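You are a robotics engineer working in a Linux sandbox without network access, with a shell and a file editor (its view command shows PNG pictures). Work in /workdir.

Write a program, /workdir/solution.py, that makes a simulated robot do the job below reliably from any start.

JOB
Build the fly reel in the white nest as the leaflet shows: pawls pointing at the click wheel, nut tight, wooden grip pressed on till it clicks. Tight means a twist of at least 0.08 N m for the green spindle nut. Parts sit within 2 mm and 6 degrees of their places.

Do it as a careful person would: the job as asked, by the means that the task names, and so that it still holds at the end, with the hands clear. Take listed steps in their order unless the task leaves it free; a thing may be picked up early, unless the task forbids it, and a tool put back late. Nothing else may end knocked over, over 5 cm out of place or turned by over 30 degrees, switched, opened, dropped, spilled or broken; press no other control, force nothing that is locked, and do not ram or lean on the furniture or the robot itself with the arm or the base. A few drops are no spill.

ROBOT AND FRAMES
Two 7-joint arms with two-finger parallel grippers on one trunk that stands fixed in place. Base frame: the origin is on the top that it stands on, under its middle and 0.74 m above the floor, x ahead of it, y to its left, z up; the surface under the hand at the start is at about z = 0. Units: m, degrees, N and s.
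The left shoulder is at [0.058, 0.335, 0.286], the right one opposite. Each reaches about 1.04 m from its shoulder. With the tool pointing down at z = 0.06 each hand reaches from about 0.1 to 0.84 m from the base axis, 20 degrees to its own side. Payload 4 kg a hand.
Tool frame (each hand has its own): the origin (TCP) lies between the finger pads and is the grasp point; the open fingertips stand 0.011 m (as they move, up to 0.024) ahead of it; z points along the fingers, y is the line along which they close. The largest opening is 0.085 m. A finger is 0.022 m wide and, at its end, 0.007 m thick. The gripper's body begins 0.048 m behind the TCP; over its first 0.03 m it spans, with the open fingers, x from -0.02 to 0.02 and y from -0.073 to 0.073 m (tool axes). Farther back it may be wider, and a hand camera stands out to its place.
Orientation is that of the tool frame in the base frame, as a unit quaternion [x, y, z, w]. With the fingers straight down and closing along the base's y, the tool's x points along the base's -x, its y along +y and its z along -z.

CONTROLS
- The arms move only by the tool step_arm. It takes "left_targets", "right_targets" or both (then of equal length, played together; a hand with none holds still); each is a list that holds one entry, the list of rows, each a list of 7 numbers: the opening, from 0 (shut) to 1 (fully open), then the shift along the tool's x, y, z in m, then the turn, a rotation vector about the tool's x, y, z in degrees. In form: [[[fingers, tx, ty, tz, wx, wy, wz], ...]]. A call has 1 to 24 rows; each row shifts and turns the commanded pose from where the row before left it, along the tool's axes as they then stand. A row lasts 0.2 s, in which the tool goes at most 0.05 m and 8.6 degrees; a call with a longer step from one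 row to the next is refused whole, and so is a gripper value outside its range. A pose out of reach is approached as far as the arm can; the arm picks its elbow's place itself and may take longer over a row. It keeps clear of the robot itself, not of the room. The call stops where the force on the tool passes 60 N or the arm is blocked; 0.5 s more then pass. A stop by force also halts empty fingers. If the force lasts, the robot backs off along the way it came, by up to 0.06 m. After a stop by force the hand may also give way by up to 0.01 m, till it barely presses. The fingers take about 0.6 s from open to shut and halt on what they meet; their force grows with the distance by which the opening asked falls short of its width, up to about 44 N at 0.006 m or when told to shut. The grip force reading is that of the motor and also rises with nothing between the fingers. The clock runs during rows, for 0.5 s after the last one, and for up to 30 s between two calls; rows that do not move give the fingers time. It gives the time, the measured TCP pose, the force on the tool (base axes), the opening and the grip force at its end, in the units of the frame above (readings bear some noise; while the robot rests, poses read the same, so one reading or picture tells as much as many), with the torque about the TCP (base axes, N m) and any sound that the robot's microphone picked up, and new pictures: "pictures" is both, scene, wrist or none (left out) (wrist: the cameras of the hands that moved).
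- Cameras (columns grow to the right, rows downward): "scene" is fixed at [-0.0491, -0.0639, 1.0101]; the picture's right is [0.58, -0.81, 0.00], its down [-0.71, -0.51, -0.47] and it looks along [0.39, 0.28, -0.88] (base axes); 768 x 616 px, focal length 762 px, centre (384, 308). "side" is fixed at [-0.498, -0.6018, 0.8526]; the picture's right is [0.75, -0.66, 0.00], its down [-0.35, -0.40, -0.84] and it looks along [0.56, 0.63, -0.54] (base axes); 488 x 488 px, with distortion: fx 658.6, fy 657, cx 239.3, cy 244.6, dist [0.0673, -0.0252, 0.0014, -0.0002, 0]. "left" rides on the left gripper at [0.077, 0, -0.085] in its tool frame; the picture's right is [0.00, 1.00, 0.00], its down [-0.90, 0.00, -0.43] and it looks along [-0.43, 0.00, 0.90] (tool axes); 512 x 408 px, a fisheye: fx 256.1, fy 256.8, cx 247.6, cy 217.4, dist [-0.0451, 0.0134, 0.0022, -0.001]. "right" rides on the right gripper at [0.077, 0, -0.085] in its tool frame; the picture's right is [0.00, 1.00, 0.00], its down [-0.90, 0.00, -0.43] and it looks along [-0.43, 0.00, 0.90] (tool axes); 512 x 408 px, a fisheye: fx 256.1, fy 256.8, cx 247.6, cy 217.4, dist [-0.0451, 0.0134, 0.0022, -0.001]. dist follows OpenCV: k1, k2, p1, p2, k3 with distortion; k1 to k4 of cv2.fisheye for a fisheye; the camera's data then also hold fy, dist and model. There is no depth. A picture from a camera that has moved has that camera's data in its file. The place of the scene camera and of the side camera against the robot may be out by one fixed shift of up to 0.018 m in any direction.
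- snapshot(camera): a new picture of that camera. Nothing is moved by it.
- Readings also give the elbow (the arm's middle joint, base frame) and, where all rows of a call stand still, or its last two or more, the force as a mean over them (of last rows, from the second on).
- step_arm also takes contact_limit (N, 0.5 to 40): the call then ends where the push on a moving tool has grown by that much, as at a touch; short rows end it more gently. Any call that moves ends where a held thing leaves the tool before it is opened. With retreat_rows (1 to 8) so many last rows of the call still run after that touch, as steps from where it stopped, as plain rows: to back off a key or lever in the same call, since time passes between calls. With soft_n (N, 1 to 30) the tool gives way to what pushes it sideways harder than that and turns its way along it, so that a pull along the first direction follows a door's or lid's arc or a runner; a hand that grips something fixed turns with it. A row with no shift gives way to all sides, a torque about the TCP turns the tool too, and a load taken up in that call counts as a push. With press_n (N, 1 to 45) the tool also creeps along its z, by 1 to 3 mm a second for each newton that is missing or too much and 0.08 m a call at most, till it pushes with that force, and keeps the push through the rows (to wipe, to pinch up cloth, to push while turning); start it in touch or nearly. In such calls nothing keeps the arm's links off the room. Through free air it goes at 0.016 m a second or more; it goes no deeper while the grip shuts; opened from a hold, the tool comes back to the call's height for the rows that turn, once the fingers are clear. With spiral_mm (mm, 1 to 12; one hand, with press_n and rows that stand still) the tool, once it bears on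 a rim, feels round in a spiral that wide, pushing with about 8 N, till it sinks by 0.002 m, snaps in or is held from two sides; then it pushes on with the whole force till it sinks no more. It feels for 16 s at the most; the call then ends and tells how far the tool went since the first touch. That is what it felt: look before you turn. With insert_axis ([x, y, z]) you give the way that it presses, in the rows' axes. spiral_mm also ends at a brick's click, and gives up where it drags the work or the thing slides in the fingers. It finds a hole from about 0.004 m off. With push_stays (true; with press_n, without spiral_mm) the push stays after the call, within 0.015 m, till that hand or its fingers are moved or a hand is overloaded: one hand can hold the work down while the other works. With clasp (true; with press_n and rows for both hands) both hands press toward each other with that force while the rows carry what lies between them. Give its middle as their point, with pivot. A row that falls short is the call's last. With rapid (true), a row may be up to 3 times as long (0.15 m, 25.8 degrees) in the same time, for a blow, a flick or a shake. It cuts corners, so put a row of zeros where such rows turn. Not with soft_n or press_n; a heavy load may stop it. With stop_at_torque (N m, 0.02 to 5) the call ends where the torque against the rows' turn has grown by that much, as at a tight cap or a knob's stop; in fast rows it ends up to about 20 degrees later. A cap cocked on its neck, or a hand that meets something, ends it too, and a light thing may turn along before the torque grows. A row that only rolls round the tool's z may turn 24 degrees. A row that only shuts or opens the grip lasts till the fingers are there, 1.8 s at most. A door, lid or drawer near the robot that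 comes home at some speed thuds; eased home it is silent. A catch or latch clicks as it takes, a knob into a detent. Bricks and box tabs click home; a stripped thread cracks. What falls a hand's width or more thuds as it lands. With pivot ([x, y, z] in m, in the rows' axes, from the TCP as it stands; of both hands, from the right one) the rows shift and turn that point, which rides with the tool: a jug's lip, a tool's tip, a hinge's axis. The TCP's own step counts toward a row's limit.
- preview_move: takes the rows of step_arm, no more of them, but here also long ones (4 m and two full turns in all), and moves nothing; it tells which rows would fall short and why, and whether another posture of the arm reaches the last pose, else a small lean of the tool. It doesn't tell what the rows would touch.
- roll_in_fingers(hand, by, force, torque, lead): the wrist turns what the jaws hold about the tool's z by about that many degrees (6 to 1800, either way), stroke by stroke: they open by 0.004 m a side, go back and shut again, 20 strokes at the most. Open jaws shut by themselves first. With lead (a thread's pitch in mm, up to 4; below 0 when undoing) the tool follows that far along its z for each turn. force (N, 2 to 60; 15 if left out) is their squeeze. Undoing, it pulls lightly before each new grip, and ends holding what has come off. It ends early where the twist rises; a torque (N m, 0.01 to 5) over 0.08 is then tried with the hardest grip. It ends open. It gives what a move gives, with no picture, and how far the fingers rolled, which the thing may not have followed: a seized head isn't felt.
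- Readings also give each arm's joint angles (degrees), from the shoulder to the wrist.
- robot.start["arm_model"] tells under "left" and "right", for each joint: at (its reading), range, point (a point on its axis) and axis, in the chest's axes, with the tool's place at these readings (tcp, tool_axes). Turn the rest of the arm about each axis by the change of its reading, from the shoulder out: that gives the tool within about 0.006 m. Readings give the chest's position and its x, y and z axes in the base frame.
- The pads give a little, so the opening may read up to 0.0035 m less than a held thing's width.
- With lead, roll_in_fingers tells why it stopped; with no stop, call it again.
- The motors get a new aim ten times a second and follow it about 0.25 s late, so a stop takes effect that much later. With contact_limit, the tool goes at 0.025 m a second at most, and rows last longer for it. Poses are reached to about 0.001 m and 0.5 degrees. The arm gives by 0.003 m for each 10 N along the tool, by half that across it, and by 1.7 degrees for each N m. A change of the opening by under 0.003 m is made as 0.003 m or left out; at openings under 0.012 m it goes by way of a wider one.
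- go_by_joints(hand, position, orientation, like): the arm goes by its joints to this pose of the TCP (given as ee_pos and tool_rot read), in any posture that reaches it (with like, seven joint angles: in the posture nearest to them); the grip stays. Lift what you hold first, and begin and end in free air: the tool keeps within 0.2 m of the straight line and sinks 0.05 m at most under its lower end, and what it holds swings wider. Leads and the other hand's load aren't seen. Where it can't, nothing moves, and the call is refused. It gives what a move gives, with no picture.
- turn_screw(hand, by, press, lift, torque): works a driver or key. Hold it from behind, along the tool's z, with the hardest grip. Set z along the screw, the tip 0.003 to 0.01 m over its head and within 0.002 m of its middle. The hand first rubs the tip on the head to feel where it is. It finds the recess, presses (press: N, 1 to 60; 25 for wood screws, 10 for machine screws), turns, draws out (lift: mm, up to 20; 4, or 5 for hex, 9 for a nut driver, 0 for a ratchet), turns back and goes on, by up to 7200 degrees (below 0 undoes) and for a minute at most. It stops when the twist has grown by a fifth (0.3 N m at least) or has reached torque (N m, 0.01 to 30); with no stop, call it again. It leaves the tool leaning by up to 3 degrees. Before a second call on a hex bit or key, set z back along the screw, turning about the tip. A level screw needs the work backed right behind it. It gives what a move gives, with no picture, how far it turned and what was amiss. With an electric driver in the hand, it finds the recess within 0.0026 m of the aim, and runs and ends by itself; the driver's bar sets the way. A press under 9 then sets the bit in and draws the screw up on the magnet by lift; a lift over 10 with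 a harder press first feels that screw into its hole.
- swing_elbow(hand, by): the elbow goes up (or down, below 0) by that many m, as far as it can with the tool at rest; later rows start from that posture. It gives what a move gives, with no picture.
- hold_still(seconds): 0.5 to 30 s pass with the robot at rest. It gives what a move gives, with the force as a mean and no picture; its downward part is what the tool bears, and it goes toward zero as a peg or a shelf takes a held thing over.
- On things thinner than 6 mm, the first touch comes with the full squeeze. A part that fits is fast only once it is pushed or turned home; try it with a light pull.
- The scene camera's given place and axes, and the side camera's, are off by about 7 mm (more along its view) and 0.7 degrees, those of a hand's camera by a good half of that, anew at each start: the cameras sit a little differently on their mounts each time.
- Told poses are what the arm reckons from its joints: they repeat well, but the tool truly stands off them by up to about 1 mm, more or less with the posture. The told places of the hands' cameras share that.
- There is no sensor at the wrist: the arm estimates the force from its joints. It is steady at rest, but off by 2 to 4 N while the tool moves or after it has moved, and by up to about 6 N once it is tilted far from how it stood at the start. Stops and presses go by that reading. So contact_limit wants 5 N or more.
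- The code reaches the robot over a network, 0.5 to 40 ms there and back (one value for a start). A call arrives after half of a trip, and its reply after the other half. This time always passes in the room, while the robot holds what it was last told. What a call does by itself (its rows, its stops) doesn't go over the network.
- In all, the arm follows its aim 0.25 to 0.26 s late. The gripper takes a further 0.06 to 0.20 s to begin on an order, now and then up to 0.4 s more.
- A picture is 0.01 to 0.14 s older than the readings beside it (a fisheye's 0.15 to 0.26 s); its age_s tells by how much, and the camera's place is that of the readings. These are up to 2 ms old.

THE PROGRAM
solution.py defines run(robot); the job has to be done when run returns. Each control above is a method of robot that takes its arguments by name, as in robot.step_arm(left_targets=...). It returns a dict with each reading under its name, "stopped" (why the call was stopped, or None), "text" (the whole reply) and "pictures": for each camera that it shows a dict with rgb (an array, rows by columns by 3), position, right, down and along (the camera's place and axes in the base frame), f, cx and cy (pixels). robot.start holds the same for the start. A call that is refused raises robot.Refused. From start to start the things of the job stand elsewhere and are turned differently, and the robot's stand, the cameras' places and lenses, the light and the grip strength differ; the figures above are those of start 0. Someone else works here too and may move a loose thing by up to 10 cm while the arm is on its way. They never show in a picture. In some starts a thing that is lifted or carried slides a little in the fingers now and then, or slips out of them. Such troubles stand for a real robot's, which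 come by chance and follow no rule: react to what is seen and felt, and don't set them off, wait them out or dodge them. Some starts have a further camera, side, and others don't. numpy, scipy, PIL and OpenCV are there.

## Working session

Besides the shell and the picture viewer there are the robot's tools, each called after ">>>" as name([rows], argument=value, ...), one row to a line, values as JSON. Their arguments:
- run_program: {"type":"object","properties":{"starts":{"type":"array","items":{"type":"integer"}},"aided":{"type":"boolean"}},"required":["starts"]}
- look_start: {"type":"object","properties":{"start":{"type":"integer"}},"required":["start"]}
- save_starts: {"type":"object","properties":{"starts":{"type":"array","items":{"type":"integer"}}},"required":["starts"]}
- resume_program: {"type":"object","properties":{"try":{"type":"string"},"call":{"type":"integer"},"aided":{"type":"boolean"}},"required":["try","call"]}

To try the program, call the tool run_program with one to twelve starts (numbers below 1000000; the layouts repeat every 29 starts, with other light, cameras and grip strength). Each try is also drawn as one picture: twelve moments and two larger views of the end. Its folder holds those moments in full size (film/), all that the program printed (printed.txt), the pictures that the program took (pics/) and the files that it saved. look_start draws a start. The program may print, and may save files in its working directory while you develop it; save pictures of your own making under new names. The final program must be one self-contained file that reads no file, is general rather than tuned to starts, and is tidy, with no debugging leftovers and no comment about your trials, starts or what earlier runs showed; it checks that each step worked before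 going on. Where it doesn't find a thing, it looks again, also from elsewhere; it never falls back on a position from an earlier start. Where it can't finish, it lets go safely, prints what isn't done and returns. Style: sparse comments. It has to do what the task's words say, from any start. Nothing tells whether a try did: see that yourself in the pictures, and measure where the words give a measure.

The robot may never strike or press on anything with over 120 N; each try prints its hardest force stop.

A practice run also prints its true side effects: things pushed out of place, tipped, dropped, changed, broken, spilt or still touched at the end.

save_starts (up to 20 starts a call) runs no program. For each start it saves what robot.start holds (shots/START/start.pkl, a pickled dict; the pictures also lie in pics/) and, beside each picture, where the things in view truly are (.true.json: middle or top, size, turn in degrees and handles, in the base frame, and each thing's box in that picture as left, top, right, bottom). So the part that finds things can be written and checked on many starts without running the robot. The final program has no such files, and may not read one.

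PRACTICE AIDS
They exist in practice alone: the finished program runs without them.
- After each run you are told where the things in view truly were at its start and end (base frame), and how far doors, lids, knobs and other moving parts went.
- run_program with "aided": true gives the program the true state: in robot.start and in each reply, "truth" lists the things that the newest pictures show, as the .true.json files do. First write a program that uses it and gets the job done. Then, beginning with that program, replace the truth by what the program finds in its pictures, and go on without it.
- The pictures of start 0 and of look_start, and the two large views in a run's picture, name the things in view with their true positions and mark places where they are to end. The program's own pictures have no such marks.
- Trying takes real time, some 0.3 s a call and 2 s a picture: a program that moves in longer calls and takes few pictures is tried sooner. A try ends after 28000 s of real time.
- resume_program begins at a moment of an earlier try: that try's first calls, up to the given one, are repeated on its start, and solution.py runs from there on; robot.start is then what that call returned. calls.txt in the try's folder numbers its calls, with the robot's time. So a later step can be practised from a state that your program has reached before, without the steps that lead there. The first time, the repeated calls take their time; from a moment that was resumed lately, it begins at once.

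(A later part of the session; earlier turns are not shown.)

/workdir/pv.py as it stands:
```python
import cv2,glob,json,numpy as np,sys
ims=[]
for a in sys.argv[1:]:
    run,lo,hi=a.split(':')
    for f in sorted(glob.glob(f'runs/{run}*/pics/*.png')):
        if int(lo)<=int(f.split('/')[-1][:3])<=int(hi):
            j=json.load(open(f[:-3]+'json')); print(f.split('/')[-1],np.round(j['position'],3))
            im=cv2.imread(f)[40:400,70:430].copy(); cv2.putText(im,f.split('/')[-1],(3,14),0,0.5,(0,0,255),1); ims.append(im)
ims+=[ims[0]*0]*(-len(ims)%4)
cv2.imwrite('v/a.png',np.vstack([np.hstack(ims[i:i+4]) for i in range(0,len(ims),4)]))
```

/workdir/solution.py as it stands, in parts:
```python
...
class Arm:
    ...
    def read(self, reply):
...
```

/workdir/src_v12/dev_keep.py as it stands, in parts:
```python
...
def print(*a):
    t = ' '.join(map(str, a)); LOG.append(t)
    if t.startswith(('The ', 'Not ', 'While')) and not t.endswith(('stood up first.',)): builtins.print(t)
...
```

>>> run_program(starts=[176,177,178,179,180,181,182,183,184,185,186,187])

```text
start 176: the program ran to its end; ended at 989 s after 381 calls; force stops 0; side effects: none; picture: runs/101_start176/film.png
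truly, at the start (base frame, m): fly reel frame middle [0.31, 0.289, 0.031], turned 3.0 degrees; bronze click wheel middle [0.219, 0.065, 0.004], turned -128.0 degrees; red pawl middle [0.168, -0.001, 0.004], turned -35.0 degrees; pawl spring middle [0.219, 0.196, 0.004], turned -3.0 degrees; small spool bearing middle [0.269, -0.06, 0.004], turned 60.0 degrees; red pawl middle [0.19, -0.083, 0.004], turned -58.0 degrees; pawl spring middle [0.087, 0.042, 0.004], turned -175.0 degrees; small spool bearing middle [0.201, 0.142, 0.004], turned 52.0 degrees; brass bearing spacer middle [0.45, 0.272, 0.007], turned -21.0 degrees; fly reel spool middle [0.424, -0.068, 0.02], turned 67.0 degrees; green spindle nut middle [0.139, 0.084, 0.007], turned -92.0 degrees; wooden grip middle [0.266, 0.038, 0.007], turned -30.0 degrees; fly reel leaflet middle [0.627, 0.055, 0.133], turned -95.0 degrees; care kit case middle [0.358, 0.598, 0.012], turned -95.0 degrees; purple disc box middle [0.161, 0.481, 0.022], turned -95.0 degrees; knurled rotor nut middle [0.362, -0.266, 0.007], turned -95.0 degrees
truly, at the end (base frame, m): fly reel frame middle [0.363, 0.081, 0.037], turned -95.0 degrees; bronze click wheel middle [0.355, 0.082, 0.015], turned -104.0 degrees; red pawl middle [0.353, 0.06, 0.014], turned -96.0 degrees; pawl spring middle [0.348, 0.051, 0.014], turned -95.0 degrees; small spool bearing middle [0.355, 0.082, 0.023], turned 54.0 degrees; red pawl middle [0.357, 0.102, 0.014], turned 85.0 degrees; pawl spring middle [0.362, 0.112, 0.014], turned 84.0 degrees; small spool bearing middle [0.355, 0.082, 0.045], turned 32.0 degrees; brass bearing spacer middle [0.355, 0.082, 0.034], turned -57.0 degrees; fly reel spool middle [0.355, 0.082, 0.041], turned -96.0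 degrees; green spindle nut middle [0.355, 0.081, 0.066], turned -62.0 degrees; wooden grip middle [0.351, 0.044, 0.061], turned -53.0 degrees; gear brush middle [0.19, 0.791, 0.045], turned -95.0 degrees; green cleaner flask middle [0.196, 0.847, 0.04], turned -95.0 degrees; orange wax stick middle [0.262, 0.805, 0.028], turned -95.0 degrees; yellow grease jar middle [0.185, 0.733, 0.021], turned -95.0 degrees
The spring once more: it had to be moved first.
The spring once more: it slipped out of the fingers.
The grip once more: it had to be stood up first.
The fly reel is built.

start 177: the program ran to its end; ended at 930 s after 346 calls; force stops 0; side effects: none; picture: runs/101_start177/film.png
truly, at the start (base frame, m): fly reel frame middle [0.181, 0.563, 0.031], turned 41.0 degrees; bronze click wheel middle [0.144, 0.227, 0.004], turned -19.0 degrees; red pawl middle [0.199, 0.253, 0.004], turned -175.0 degrees; pawl spring middle [0.191, 0.161, 0.004], turned 2.0 degrees; small spool bearing middle [0.193, 0.442, 0.004], turned 96.0 degrees; red pawl middle [0.266, 0.184, 0.004], turned 23.0 degrees; pawl spring middle [0.308, 0.067, 0.004], turned -15.0 degrees; small spool bearing middle [0.382, 0.496, 0.004], turned -10.0 degrees; brass bearing spacer middle [0.424, 0.375, 0.007], turned -150.0 degrees; fly reel spool middle [0.382, 0.2, 0.02], turned 13.0 degrees; green spindle nut middle [0.309, 0.476, 0.007], turned -96.0 degrees; wooden grip middle [0.162, 0.273, 0.007], turned 84.0 degrees; knurled rotor nut middle [0.358, 0.002, 0.007], turned -87.0 degrees; winged drag nut middle [0.411, -0.045, 0.01], turned -87.0 degrees; rusty bearing middle [0.288, -0.001, 0.006], turned -87.0 degrees; bearing retainer middle [0.341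, -0.059, 0.005], turned -87.0 degrees
truly, at the end (base frame, m): fly reel frame middle [0.31, 0.345, 0.037], turned -86.0 degrees; bronze click wheel middle [0.302, 0.345, 0.015], turned -28.0 degrees; red pawl middle [0.304, 0.324, 0.014], turned -86.0 degrees; pawl spring middle [0.301, 0.314, 0.014], turned -86.0 degrees; small spool bearing middle [0.302, 0.345, 0.045], turned 56.0 degrees; red pawl middle [0.301, 0.366, 0.014], turned 95.0 degrees; pawl spring middle [0.304, 0.376, 0.014], turned 93.0 degrees; small spool bearing middle [0.302, 0.345, 0.023], turned -37.0 degrees; brass bearing spacer middle [0.302, 0.345, 0.034], turned -116.0 degrees; fly reel spool middle [0.302, 0.345, 0.041], turned -87.0 degrees; green spindle nut middle [0.302, 0.345, 0.066], turned -120.0 degrees; wooden grip middle [0.304, 0.307, 0.062], turned 92.0 degrees; care kit case middle [0.231, 0.857, 0.012], turned -87.0 degrees; white oiler middle [0.048, 0.823, 0.04], turned -87.0 degrees; bearing tube middle [0.051, 0.769, 0.029], turned -87.0 degrees; pink swab carton middle [0.045, 0.891, 0.031], turned -87.0 degrees
The click wheel once more: it slipped out of the fingers.
The bearing once more: it had to be moved first.
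The grip once more: it had to be stood up first.
The fly reel is built.

start 178: the program ran to its end; ended at 818 s after 361 calls; force stops 0; side effects: none; picture: runs/101_start178/film.png
truly, at the start (base frame, m): fly reel frame middle [0.395, 0.183, 0.031], turned 80.0 degrees; bronze click wheel middle [0.217, 0.014, 0.004], turned -87.0 degrees; red pawl middle [0.182, -0.021, 0.004], turned -22.0 degrees; pawl spring middle [0.196, 0.062, 0.004], turned -87.0 degrees; small spool bearing middle [0.178, 0.12, 0.004], turned 54.0 degrees; red pawl middle [0.071, 0.036, 0.004], turned -65.0 degrees; pawl spring middle [0.207, -0.084, 0.004], turned 21.0 degrees; small spool bearing middle [0.329, 0.299, 0.004], turned 53.0 degrees; brass bearing spacer middle [0.227, 0.235, 0.007], turned 46.0 degrees; fly reel spool middle [0.346, -0.113, 0.02], turned -139.0 degrees; green spindle nut middle [0.232, 0.154, 0.007], turned 69.0 degrees; wooden grip middle [0.146, 0.016, 0.007], turned -154.0 degrees; fly reel leaflet middle [0.594, 0.027, 0.133], turned -97.0 degrees; knurled rotor nut middle [0.321, -0.288, 0.007], turned -97.0 degrees; winged drag nut middle [0.365, -0.343, 0.01], turned -97.0 degrees; rusty bearing middle [0.252, -0.279, 0.006], turned -97.0 degrees
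truly, at the end (base frame, m): fly reel frame middle [0.33, 0.059, 0.037], turned -97.0 degrees; bronze click wheel middle [0.322, 0.06, 0.015], turned -63.0 degrees; red pawl middle [0.325, 0.081, 0.014], turned 84.0 degrees; pawl spring middle [0.315, 0.03, 0.014], turned -97.0 degrees; small spool bearing middle [0.322, 0.06, 0.023], turned 31.0 degrees; red pawl middle [0.32, 0.04, 0.014], turned -95.0 degrees; pawl spring middle [0.329, 0.091, 0.014], turned 84.0 degrees; small spool bearing middle [0.322, 0.06, 0.045], turned 62.0 degrees; brass bearing spacer middle [0.322, 0.06, 0.034], turned 14.0 degrees; fly reel spool middle [0.322, 0.06, 0.041], turned -97.0 degrees; green spindle nut middle [0.322, 0.06, 0.066], turned 64.0 degrees; wooden grip middle [0.317, 0.022, 0.061], turned 134.0 degrees; orange wax stick middle [0.249, 0.785, 0.028], turned -97.0 degrees; yellow grease jar middle [0.17, 0.715, 0.021], turned -97.0 degrees; pink swab carton middle [0.161, 0.641, 0.031], turned -97.0 degrees; surf reel spool middle [0.276, -0.584, 0.025], turned -97.0 degrees
The pawl once more: it had to be moved first.
The grip once more: it lay elsewhere.
The grip once more: it had to be moved first.
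The grip once more: it had to be stood up first.
The fly reel is built.

start 179: the program ran to its end; ended at 843 s after 350 calls; force stops 0; side effects: none; picture: runs/101_start179/film.png
truly, at the start (base frame, m): fly reel frame middle [0.237, 0.342, 0.031], turned 34.0 degrees; bronze click wheel middle [0.222, -0.038, 0.004], turned -108.0 degrees; red pawl middle [0.373, -0.02, 0.004], turned 49.0 degrees; pawl spring middle [0.107, 0.094, 0.004], turned 84.0 degrees; small spool bearing middle [0.205, 0.223, 0.004], turned 109.0 degrees; red pawl middle [0.269, -0.113, 0.004], turned -103.0 degrees; pawl spring middle [0.109, 0.2, 0.004], turned 95.0 degrees; small spool bearing middle [0.041, 0.144, 0.004], turned -167.0 degrees; brass bearing spacer middle [0.199, 0.082, 0.007], turned -25.0 degrees; fly reel spool middle [0.362, -0.116, 0.02], turned -108.0 degrees; green spindle nut middle [0.267, 0.222, 0.007], turned -83.0 degrees; wooden grip middle [0.438, 0.104, 0.007], turned 25.0 degrees; care kit leaflet middle [0.48, 0.683, 0.133], turned -86.0 degrees; fly reel leaflet middle [0.579, 0.061, 0.133], turned -86.0 degrees; care kit case middle [0.225, 0.621, 0.012], turned -86.0 degrees; knurled rotor nut middle [0.368, -0.231, 0.007], turned -86.0 degrees
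truly, at the end (base frame, m): fly reel frame middle [0.313, 0.111, 0.037], turned -86.0 degrees; bronze click wheel middle [0.305, 0.111, 0.015], turned -88.0 degrees; red pawl middle [0.303, 0.132, 0.014], turned 94.0 degrees; pawl spring middle [0.306, 0.142, 0.014], turned 94.0 degrees; small spool bearing middle [0.305, 0.111, 0.023], turned 99.0 degrees; red pawl middle [0.306, 0.09, 0.014], turned -85.0 degrees; pawl spring middle [0.303, 0.079, 0.014], turned -86.0 degrees; small spool bearing middle [0.305, 0.111, 0.045], turned 166.0 degrees; brass bearing spacer middle [0.305, 0.111, 0.034], turned -36.0 degrees; fly reel spool middle [0.305, 0.11, 0.041], turned -85.0 degrees; green spindle nut middle [0.305, 0.111, 0.066], turned -103.0 degrees; wooden grip middle [0.308, 0.072, 0.062], turned -110.0 degrees; orange wax stick middle [0.096, 0.81, 0.028], turned -86.0 degrees; gear brush middle [0.028, 0.785, 0.045], turned -86.0 degrees; green cleaner flask middle [0.024, 0.841, 0.04], turned -86.0 degrees; care kit leaflet middle [0.48, 0.683, 0.133], turned -86.0 degrees
The grip once more: it had to be moved first.
The grip once more: it had to be stood up first.
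The fly reel is built.

start 180: the program ran to its end; ended at 819 s after 318 calls; force stops 0; side effects: none; picture: runs/101_start180/film.png
truly, at the start (base frame, m): fly reel frame middle [0.434, 0.241, 0.031], turned 169.0 degrees; bronze click wheel middle [0.238, 0.081, 0.004], turned -158.0 degrees; red pawl middle [0.176, -0.047, 0.004], turned 148.0 degrees; pawl spring middle [0.106, 0.184, 0.004], turned 42.0 degrees; small spool bearing middle [0.268, 0.235, 0.004], turned -120.0 degrees; red pawl middle [0.107, -0.155, 0.004], turned -14.0 degrees; pawl spring middle [0.324, -0.028, 0.004], turned 76.0 degrees; small spool bearing middle [0.155, 0.128, 0.004], turned 10.0 degrees; brass bearing spacer middle [0.458, -0.037, 0.007], turned 96.0 degrees; fly reel spool middle [0.344, -0.123, 0.02], turned -34.0 degrees; green spindle nut middle [0.126, 0.078, 0.007], turned -169.0 degrees; wooden grip middle [0.242, 0.158, 0.007], turned 13.0 degrees; fly reel leaflet middle [0.614, 0.054, 0.133], turned -94.0 degrees; knurled rotor nut middle [0.357, -0.274, 0.007], turned -94.0 degrees; care kit leaflet middle [0.594, 0.617, 0.133], turned -94.0 degrees; winged drag nut middle [0.403, -0.327, 0.01], turned -94.0 degrees
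truly, at the end (base frame, m): fly reel frame middle [0.349, 0.073, 0.037], turned -94.0 degrees; bronze click wheel middle [0.341, 0.074, 0.015], turned -147.0 degrees; red pawl middle [0.342, 0.095, 0.014], turned 85.0 degrees; pawl spring middle [0.335, 0.043, 0.014], turned -93.0 degrees; small spool bearing middle [0.341, 0.074, 0.023], turned -139.0 degrees; red pawl middle [0.34, 0.053, 0.014], turned -91.0 degrees; pawl spring middle [0.347, 0.105, 0.014], turned 86.0 degrees; small spool bearing middle [0.341, 0.074, 0.045], turned -9.0 degrees; brass bearing spacer middle [0.341, 0.074, 0.034], turned 123.0 degrees; fly reel spool middle [0.341, 0.074, 0.041], turned -93.0 degrees; green spindle nut middle [0.341, 0.074, 0.066], turned 177.0 degrees; wooden grip middle [0.34, 0.035, 0.061], turned -50.0 degrees; gear brush middle [0.161, 0.78, 0.045], turned -94.0 degrees; orange wax stick middle [0.232, 0.795, 0.028], turned -94.0 degrees; green cleaner flask middle [0.165, 0.836, 0.04], turned -94.0 degrees; yellow grease jar middle [0.157, 0.721, 0.021], turned -94.0 degrees
The grip once more: it had to be stood up first.
The fly reel is built.

start 181: the program ran to its end; ended at 868 s after 387 calls; force stops 0; side effects: none; picture: runs/101_start181/film.png
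truly, at the start (base frame, m): fly reel frame middle [0.32, 0.416, 0.031], turned -124.0 degrees; bronze click wheel middle [0.227, 0.087, 0.004], turned -159.0 degrees; red pawl middle [0.113, -0.016, 0.004], turned 95.0 degrees; pawl spring middle [0.449, 0.144, 0.004], turned 163.0 degrees; small spool bearing middle [0.231, 0.218, 0.004], turned 13.0 degrees; red pawl middle [0.108, -0.064, 0.004], turned -150.0 degrees; pawl spring middle [0.216, 0.01, 0.004], turned -59.0 degrees; small spool bearing middle [0.137, 0.298, 0.004], turned 24.0 degrees; brass bearing spacer middle [0.181, 0.248, 0.007], turned 70.0 degrees; fly reel spool middle [0.401, -0.042, 0.02], turned 15.0 degrees; green spindle nut middle [0.449, 0.207, 0.007], turned -84.0 degrees; wooden grip middle [0.276, 0.085, 0.007], turned 175.0 degrees; knurled rotor nut middle [0.372, -0.151, 0.007], turned -90.0 degrees; rusty bearing middle [0.302, -0.151, 0.006], turned -90.0 degrees; winged drag nut middle [0.422, -0.201, 0.01], turned -90.0 degrees; bearing retainer middle [0.352, -0.211, 0.005], turned -90.0 degrees
truly, at the end (base frame, m): fly reel frame middle [0.34, 0.195, 0.037], turned -90.0 degrees; bronze click wheel middle [0.332, 0.195, 0.015], turned -128.0 degrees; red pawl middle [0.332, 0.215, 0.014], turned 90.0 degrees; pawl spring middle [0.329, 0.163, 0.014], turned -90.0 degrees; small spool bearing middle [0.332, 0.195, 0.023], turned 0.0 degrees; red pawl middle [0.332, 0.174, 0.014], turned -90.0 degrees; pawl spring middle [0.336, 0.225, 0.014], turned 91.0 degrees; small spool bearing middle [0.332, 0.195, 0.045], turned 25.0 degrees; brass bearing spacer middle [0.332, 0.194, 0.034], turned 65.0 degrees; fly reel spool middle [0.332, 0.194, 0.041], turned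 -88.0 degrees; green spindle nut middle [0.332, 0.194, 0.066], turned -72.0 degrees; wooden grip middle [0.333, 0.156, 0.061], turned 179.0 degrees; white oiler middle [0.102, 0.684, 0.04], turned -90.0 degrees; care kit case middle [0.287, 0.709, 0.012], turned -90.0 degrees; bearing tube middle [0.102, 0.63, 0.029], turned -90.0 degrees; care kit leaflet middle [0.545, 0.754, 0.133], turned -90.0 degrees
The pawl once more: it had to be moved first.
The bearing once more: it lay elsewhere.
The bearing once more: it had to be moved first.
The grip once more: it had to be moved first.
The grip once more: it had to be stood up first.
The fly reel is built.

start 182: the program ran to its end; ended at 878 s after 364 calls; force stops 0; side effects: none; picture: runs/101_start182/film.png
truly, at the start (base frame, m): fly reel frame middle [0.375, 0.25, 0.031], turned 70.0 degrees; bronze click wheel middle [0.106, -0.024, 0.004], turned 23.0 degrees; red pawl middle [0.296, -0.082, 0.004], turned 155.0 degrees; pawl spring middle [0.28, -0.215, 0.004], turned -112.0 degrees; small spool bearing middle [0.166, 0.337, 0.004], turned -89.0 degrees; red pawl middle [0.259, -0.083, 0.004], turned 41.0 degrees; pawl spring middle [0.177, -0.022, 0.004], turned -109.0 degrees; small spool bearing middle [0.395, 0.147, 0.004], turned -79.0 degrees; brass bearing spacer middle [0.471, 0.107, 0.007], turned 20.0 degrees; fly reel spool middle [0.392, -0.11, 0.02], turned -93.0 degrees; green spindle nut middle [0.123, 0.174, 0.007], turned 124.0 degrees; wooden grip middle [0.229, 0.197, 0.007], turned -56.0 degrees; knurled rotor nut middle [0.344, -0.276, 0.007], turned -95.0 degrees; fly reel leaflet middle [0.608, 0.046, 0.133], turned -95.0 degrees; winged drag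 nut middle [0.389, -0.331, 0.01], turned -95.0 degrees; rusty bearing middle [0.274, -0.27, 0.006], turned -95.0 degrees
truly, at the end (base frame, m): fly reel frame middle [0.344, 0.07, 0.037], turned -94.0 degrees; bronze click wheel middle [0.336, 0.071, 0.015], turned 65.0 degrees; red pawl middle [0.335, 0.05, 0.014], turned -93.0 degrees; pawl spring middle [0.342, 0.101, 0.014], turned 86.0 degrees; small spool bearing middle [0.336, 0.071, 0.045], turned -122.0 degrees; red pawl middle [0.338, 0.091, 0.014], turned 85.0 degrees; pawl spring middle [0.33, 0.04, 0.014], turned -94.0 degrees; small spool bearing middle [0.336, 0.071, 0.023], turned -99.0 degrees; brass bearing spacer middle [0.336, 0.071, 0.034], turned 16.0 degrees; fly reel spool middle [0.336, 0.071, 0.041], turned -94.0 degrees; green spindle nut middle [0.336, 0.071, 0.066], turned 95.0 degrees; wooden grip middle [0.333, 0.032, 0.061], turned -109.0 degrees; gear brush middle [0.17, 0.781, 0.045], turned -95.0 degrees; orange wax stick middle [0.242, 0.794, 0.028], turned -95.0 degrees; pink swab carton middle [0.158, 0.647, 0.031], turned -95.0 degrees; surf reel spool middle [0.306, -0.574, 0.025], turned -95.0 degrees
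The click wheel once more: it had to be moved first.
The bearing once more: it had to be moved first.
The spool once more: it lay elsewhere.
The grip once more: it had to be moved first.
The grip once more: it had to be stood up first.
The fly reel is built.

start 183: the program ran to its end; ended at 1029 s after 428 calls; force stops 0; side effects: none; picture: runs/101_start183/film.png
truly, at the start (base frame, m): fly reel frame middle [0.398, 0.245, 0.031], turned 166.0 degrees; bronze click wheel middle [0.104, 0.061, 0.004], turned -5.0 degrees; red pawl middle [0.242, -0.201, 0.004], turned -121.0 degrees; pawl spring middle [0.264, -0.136, 0.004], turned -88.0 degrees; small spool bearing middle [0.31, 0.323, 0.004], turned 164.0 degrees; red pawl middle [0.137, -0.071, 0.004], turned -20.0 degrees; pawl spring middle [0.456, 0.11, 0.004], turned -146.0 degrees; small spool bearing middle [0.148, 0.182, 0.004], turned 28.0 degrees; brass bearing spacer middle [0.11, 0.262, 0.007], turned -125.0 degrees; fly reel spool middle [0.379, -0.1, 0.02], turned -123.0 degrees; green spindle nut middle [0.202, 0.028, 0.007], turned 73.0 degrees; wooden grip middle [0.235, 0.141, 0.007], turned 71.0 degrees; care kit leaflet middle [0.603, 0.594, 0.133], turned -96.0 degrees; knurled rotor nut middle [0.335, -0.287, 0.007], turned -96.0 degrees; fly reel leaflet middle [0.604, 0.031, 0.133], turned -96.0 degrees; winged drag nut middle [0.38, -0.342, 0.01], turned -96.0 degrees
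truly, at the end (base frame, m): fly reel frame middle [0.34, 0.06, 0.037], turned -96.0 degrees; bronze click wheel middle [0.332, 0.06, 0.015], turned 5.0 degrees; red pawl middle [0.33, 0.039, 0.014], turned -94.0 degrees; pawl spring middle [0.339, 0.091, 0.014], turned 84.0 degrees; small spool bearing middle [0.332, 0.061, 0.045], turned 143.0 degrees; red pawl middle [0.335, 0.081, 0.014], turned 85.0 degrees; pawl spring middle [0.326, 0.03, 0.014], turned -96.0 degrees; small spool bearing middle [0.332, 0.061, 0.023], turned 8.0 degrees; brass bearing spacer middle [0.332, 0.06, 0.034], turned -162.0 degrees; fly reel spool middle [0.332, 0.06, 0.041], turned -97.0 degrees; green spindle nut middle [0.332, 0.06, 0.066], turned 97.0 degrees; wooden grip middle [0.328, 0.022, 0.062], turned 37.0 degrees; gear brush middle [0.176, 0.772, 0.045], turned -96.0 degrees; green cleaner flask middle [0.181, 0.828, 0.04], turned -96.0 degrees; orange wax stick middle [0.247, 0.785, 0.028], turned -96.0 degrees; yellow grease jar middle [0.169, 0.714, 0.021], turned -96.0 degrees
The frame once more: it was not where it had been seen.
The spring slipped out over its pin.
The spring once more: it is not on its pin.
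The spring once more: it had to be moved first.
The spring once more: it had to be tipped over first.
The spacer once more: it had to be moved first.
The grip once more: it had to be moved first.
The grip once more: it had to be stood up first.
The fly reel is built.

start 184: the program ran to its end; ended at 798 s after 331 calls; force stops 0; side effects: none; picture: runs/101_start184/film.png
truly, at the start (base frame, m): fly reel frame middle [0.381, 0.291, 0.031], turned -81.0 degrees; bronze click wheel middle [0.228, -0.023, 0.004], turned -124.0 degrees; red pawl middle [0.207, 0.039, 0.004], turned -53.0 degrees; pawl spring middle [0.193, 0.204, 0.004], turned 60.0 degrees; small spool bearing middle [0.224, 0.38, 0.004], turned -7.0 degrees; red pawl middle [0.23, -0.164, 0.004], turned -162.0 degrees; pawl spring middle [0.285, 0.176, 0.004], turned 52.0 degrees; small spool bearing middle [0.441, 0.087, 0.004], turned -91.0 degrees; brass bearing spacer middle [0.419, 0.168, 0.007], turned 163.0 degrees; fly reel spool middle [0.333, -0.167, 0.02], turned -59.0 degrees; green spindle nut middle [0.112, 0.094, 0.007], turned -145.0 degrees; wooden grip middle [0.299, -0.018, 0.007], turned 148.0 degrees; fly reel leaflet middle [0.578, -0.004, 0.133], turned -93.0 degrees; care kit leaflet middle [0.584, 0.628, 0.133], turned -94.0 degrees; knurled rotor nut middle [0.353, -0.264, 0.007], turned -94.0 degrees; care kit case middle [0.323, 0.6, 0.012], turned -94.0 degrees
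truly, at the end (base frame, m): fly reel frame middle [0.343, 0.083, 0.037], turned -94.0 degrees; bronze click wheel middle [0.335, 0.084, 0.015], turned -97.0 degrees; red pawl middle [0.334, 0.063, 0.014], turned -93.0 degrees; pawl spring middle [0.329, 0.053, 0.014], turned -93.0 degrees; small spool bearing middle [0.335, 0.084, 0.045], turned -40.0 degrees; red pawl middle [0.336, 0.105, 0.014], turned 88.0 degrees; pawl spring middle [0.34, 0.115, 0.014], turned 87.0 degrees; small spool bearing middle [0.335, 0.084, 0.023], turned -79.0 degrees; brass bearing spacer middle [0.335, 0.084, 0.034], turned 175.0 degrees; fly reel spool middle [0.335, 0.084, 0.041], turned -94.0 degrees; green spindle nut middle [0.335, 0.084, 0.066], turned -160.0 degrees; wooden grip middle [0.332, 0.046, 0.061], turned 146.0 degrees; gear brush middle [0.15, 0.788, 0.045], turned -94.0 degrees; orange wax stick middle [0.221, 0.804, 0.028], turned -94.0 degrees; yellow grease jar middle [0.146, 0.73, 0.021], turned -94.0 degrees; pink swab carton middle [0.141, 0.655, 0.031], turned -94.0 degrees
The spring once more: it had to be moved first.
The bearing once more: it had to be moved first.
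The grip once more: it had to be stood up first.
The fly reel is built.

start 185: the program ran to its end; ended at 1135 s after 475 calls; force stops 0; side effects: none; picture: runs/101_start185/film.png
truly, at the start (base frame, m): fly reel frame middle [0.354, 0.347, 0.031], turned 35.0 degrees; bronze click wheel middle [0.1, 0.095, 0.004], turned 119.0 degrees; red pawl middle [0.326, 0.046, 0.004], turned -157.0 degrees; pawl spring middle [0.437, 0.02, 0.004], turned 28.0 degrees; small spool bearing middle [0.171, 0.394, 0.004], turned 50.0 degrees; red pawl middle [0.246, -0.021, 0.004], turned 144.0 degrees; pawl spring middle [0.209, 0.191, 0.004], turned 178.0 degrees; small spool bearing middle [0.374, 0.024, 0.004], turned -150.0 degrees; brass bearing spacer middle [0.133, 0.278, 0.007], turned -126.0 degrees; fly reel spool middle [0.425, -0.075, 0.02], turned 98.0 degrees; green spindle nut middle [0.165, 0.216, 0.007], turned -170.0 degrees; wooden grip middle [0.172, 0.053, 0.007], turned -37.0 degrees; knurled rotor nut middle [0.38, -0.203, 0.007], turned -91.0 degrees; rusty bearing middle [0.31, -0.202, 0.006], turned -91.0 degrees; fly reel leaflet middle [0.618, 0.224, 0.133], turned -90.0 degrees; winged drag nut middle [0.429, -0.254, 0.01], turned -91.0 degrees
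truly, at the end (base frame, m): fly reel frame middle [0.356, 0.142, 0.037], turned -90.0 degrees; bronze click wheel middle [0.348, 0.142, 0.015], turned 93.0 degrees; red pawl middle [0.348, 0.163, 0.014], turned 89.0 degrees; pawl spring middle [0.352, 0.173, 0.014], turned 90.0 degrees; small spool bearing middle [0.348, 0.142, 0.045], turned 37.0 degrees; red pawl middle [0.349, 0.121, 0.014], turned -93.0 degrees; pawl spring middle [0.345, 0.111, 0.014], turned -91.0 degrees; small spool bearing middle [0.349, 0.142, 0.023], turned -150.0 degrees; brass bearing spacer middle [0.348, 0.142, 0.034], turned -140.0 degrees; fly reel spool middle [0.348, 0.142, 0.041], turned -90.0 degrees; green spindle nut middle [0.348, 0.142, 0.066], turned -180.0 degrees; wooden grip middle [0.348, 0.104, 0.062], turned -59.0 degrees; gear brush middle [0.132, 0.839, 0.045], turned -91.0 degrees; orange wax stick middle [0.203, 0.858, 0.028], turned -91.0 degrees; yellow grease jar middle [0.131, 0.78, 0.021], turned -91.0 degrees; green cleaner flask middle [0.134, 0.895, 0.04], turned -91.0 degrees
The pawl once more: it slid in the fingers.
The pawl once more: it slipped out of the fingers.
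The pawl once more: it is not on its pin.
The pawl once more: it had to be moved first.
The spring once more: it had to be moved first.
The spacer once more: it had to be moved first.
The bearing once more: it had to be moved first.
The grip once more: it had to be stood up first.
The fly reel is built.

start 186: the program ran to its end; ended at 930 s after 365 calls; force stops 0; side effects: none; picture: runs/101_start186/film.png
truly, at the start (base frame, m): fly reel frame middle [0.342, 0.3, 0.031], turned -106.0 degrees; bronze click wheel middle [0.094, 0.013, 0.004], turned 15.0 degrees; red pawl middle [0.248, -0.139, 0.004], turned 141.0 degrees; pawl spring middle [0.156, 0.035, 0.004], turned 139.0 degrees; small spool bearing middle [0.24, 0.347, 0.004], turned 164.0 degrees; red pawl middle [0.083, -0.13, 0.004], turned -137.0 degrees; pawl spring middle [0.273, -0.016, 0.004], turned -180.0 degrees; small spool bearing middle [0.135, 0.12, 0.004], turned -109.0 degrees; brass bearing spacer middle [0.463, 0.137, 0.007], turned -150.0 degrees; fly reel spool middle [0.411, -0.087, 0.02], turned -172.0 degrees; green spindle nut middle [0.181, 0.09, 0.007], turned 26.0 degrees; wooden grip middle [0.237, 0.005, 0.007], turned 46.0 degrees; knurled rotor nut middle [0.359, -0.227, 0.007], turned -91.0 degrees; winged drag nut middle [0.408, -0.277, 0.01], turned -91.0 degrees; fly reel leaflet middle [0.585, 0.112, 0.133], turned -91.0 degrees; rusty bearing middle [0.289, -0.226, 0.006], turned -91.0 degrees
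truly, at the end (base frame, m): fly reel frame middle [0.331, 0.119, 0.037], turned -90.0 degrees; bronze click wheel middle [0.323, 0.119, 0.015], turned 19.0 degrees; red pawl middle [0.323, 0.14, 0.014], turned 91.0 degrees; pawl spring middle [0.327, 0.15, 0.014], turned 89.0 degrees; small spool bearing middle [0.323, 0.119, 0.045], turned 135.0 degrees; red pawl middle [0.323, 0.098, 0.014], turned -91.0 degrees; pawl spring middle [0.319, 0.088, 0.014], turned -90.0 degrees; small spool bearing middle [0.323, 0.12, 0.023], turned -125.0 degrees; brass bearing spacer middle [0.323, 0.119, 0.034], turned -134.0 degrees; fly reel spool middle [0.323, 0.119, 0.041], turned -90.0 degrees; green spindle nut middle [0.323, 0.119, 0.066], turned 54.0 degrees; wooden grip middle [0.323, 0.081, 0.061], turned 43.0 degrees; orange wax stick middle [0.174, 0.833, 0.028], turned -91.0 degrees; gear brush middle [0.104, 0.814, 0.045], turned -91.0 degrees; green cleaner flask middle [0.104, 0.87, 0.04], turned -91.0 degrees; pink swab carton middle [0.102, 0.68, 0.031], turned -91.0 degrees
The click wheel once more: it lay elsewhere.
The spring once more: it slipped out of the fingers.
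The spring once more: it had to be moved first.
The grip once more: it had to be stood up first.
The fly reel is built.

start 187: the program ran to its end; ended at 800 s after 321 calls; force stops 0; side effects: none; picture: runs/101_start187/film.png
truly, at the start (base frame, m): fly reel frame middle [0.349, 0.294, 0.031], turned -21.0 degrees; bronze click wheel middle [0.149, 0.047, 0.004], turned 8.0 degrees; red pawl middle [0.081, 0.047, 0.004], turned -45.0 degrees; pawl spring middle [0.251, -0.156, 0.004], turned 53.0 degrees; small spool bearing middle [0.126, 0.142, 0.004], turned -66.0 degrees; red pawl middle [0.222, -0.103, 0.004], turned -153.0 degrees; pawl spring middle [0.205, -0.004, 0.004], turned 167.0 degrees; small spool bearing middle [0.44, 0.169, 0.004], turned -78.0 degrees; brass bearing spacer middle [0.041, 0.216, 0.007], turned 31.0 degrees; fly reel spool middle [0.33, -0.047, 0.02], turned 162.0 degrees; green spindle nut middle [0.224, 0.231, 0.007], turned 139.0 degrees; wooden grip middle [0.169, 0.218, 0.007], turned -67.0 degrees; fly reel leaflet middle [0.572, 0.108, 0.133], turned -88.0 degrees; knurled rotor nut middle [0.348, -0.243, 0.007], turned -88.0 degrees; winged drag nut middle [0.399, -0.292, 0.01], turned -88.0 degrees; rusty bearing middle [0.278, -0.245, 0.006], turned -88.0 degrees
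truly, at the end (base frame, m): fly reel frame middle [0.307, 0.101, 0.037], turned -88.0 degrees; bronze click wheel middle [0.299, 0.101, 0.015], turned 40.0 degrees; red pawl middle [0.299, 0.122, 0.014], turned 93.0 degrees; pawl spring middle [0.302, 0.132, 0.014], turned 92.0 degrees; small spool bearing middle [0.299, 0.101, 0.045], turned -93.0 degrees; red pawl middle [0.3, 0.08, 0.014], turned -89.0 degrees; pawl spring middle [0.296, 0.069, 0.014], turned -88.0 degrees; small spool bearing middle [0.299, 0.101, 0.023], turned -91.0 degrees; fly reel spool middle [0.299, 0.101, 0.041], turned -87.0 degrees; green spindle nut middle [0.299, 0.101, 0.066], turned 113.0 degrees; wooden grip middle [0.301, 0.062, 0.061], turned -79.0 degrees; care kit leaflet middle [0.497, 0.666, 0.133], turned -88.0 degrees; care kit case middle [0.239, 0.614, 0.012], turned -88.0 degrees; surf reel spool middle [0.346, -0.543, 0.025], turned -88.0 degrees; scrap tray middle [0.222, -0.55, 0.011], turned -88.0 degrees; white oiler middle [0.055, 0.584, 0.04], turned -88.0 degrees
The pawl once more: it had to be moved first.
The grip once more: it had to be moved first.
The grip once more: it had to be stood up first.
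The fly reel is built.
```

```bash
cd /workdir && cmp solution.py final_v2.py && echo same; python3 - <<'E'
import ast,re,collections,glob,json
s=open('solution.py').read(); t=ast.parse(s)
names=collections.Counter(re.findall(r'[A-Za-z_]\w*',s))
defs=[n.name for n in ast.walk(t) if isinstance(n,(ast.FunctionDef,ast.ClassDef))]+[x.id for n in t.body if isinstance(n,ast.Assign) for tt in n.targets for x in ast.walk(tt) if isinstance(x,ast.Name)]
print('unused',[d for d in defs if names[d]<2])
print([l.strip() for l in s.splitlines() if 'print(' in l])
print([(f.split('/')[-1][:9],round(json.load(open(f))['position'][2],2)) for f in sorted(glob.glob('runs/101_start187/pics/*.json')) if 200<int(f.split('/')[-1][:3])<275])
E
```

```text
same
unused ['__matmul__', '__post_init__']
["print(f'The {self.side} arm keeps its posture.')", "print(f'The {part.kind.name} slipped out over its pin.')", "print(f'The {needed[0].name} once more: {why}.')", "print(f'While putting the part down: {why}.')", "print('The fly reel is built.')", "print(f'Not done: {trouble}. Still to fit:', ', '.join(kind.name for kind in ORDER[len(job.built):]))"]
[('208_left.', 0.14), ('209_left.', 0.18), ('219_right', 0.19), ('221_right', 0.13), ('223_right', 0.11), ('225_right', 0.19), ('230_right', 0.19), ('234_right', 0.19), ('235_right', 0.13), ('237_right', 0.11), ('239_right', 0.19), ('260_right', 0.16), ('261_right', 0.19), ('264_right', 0.21), ('265_right', 0.16), ('268_right', 0.14), ('270_right', 0.21)]
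```

```bash
cd /workdir && python3 pv.py 101_start187:225:230 101_start187:260:261
```

```text
225_right.png [0.221 0.097 0.192]
230_right.png [0.221 0.098 0.185]
260_right.png [0.256 0.165 0.158]
261_right.png [0.256 0.166 0.185]
```

View /workdir/v/a.png

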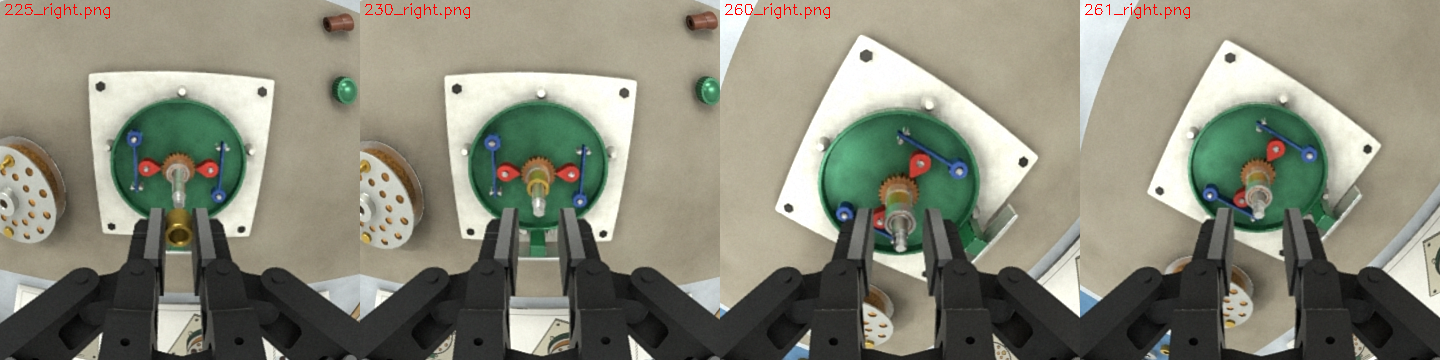

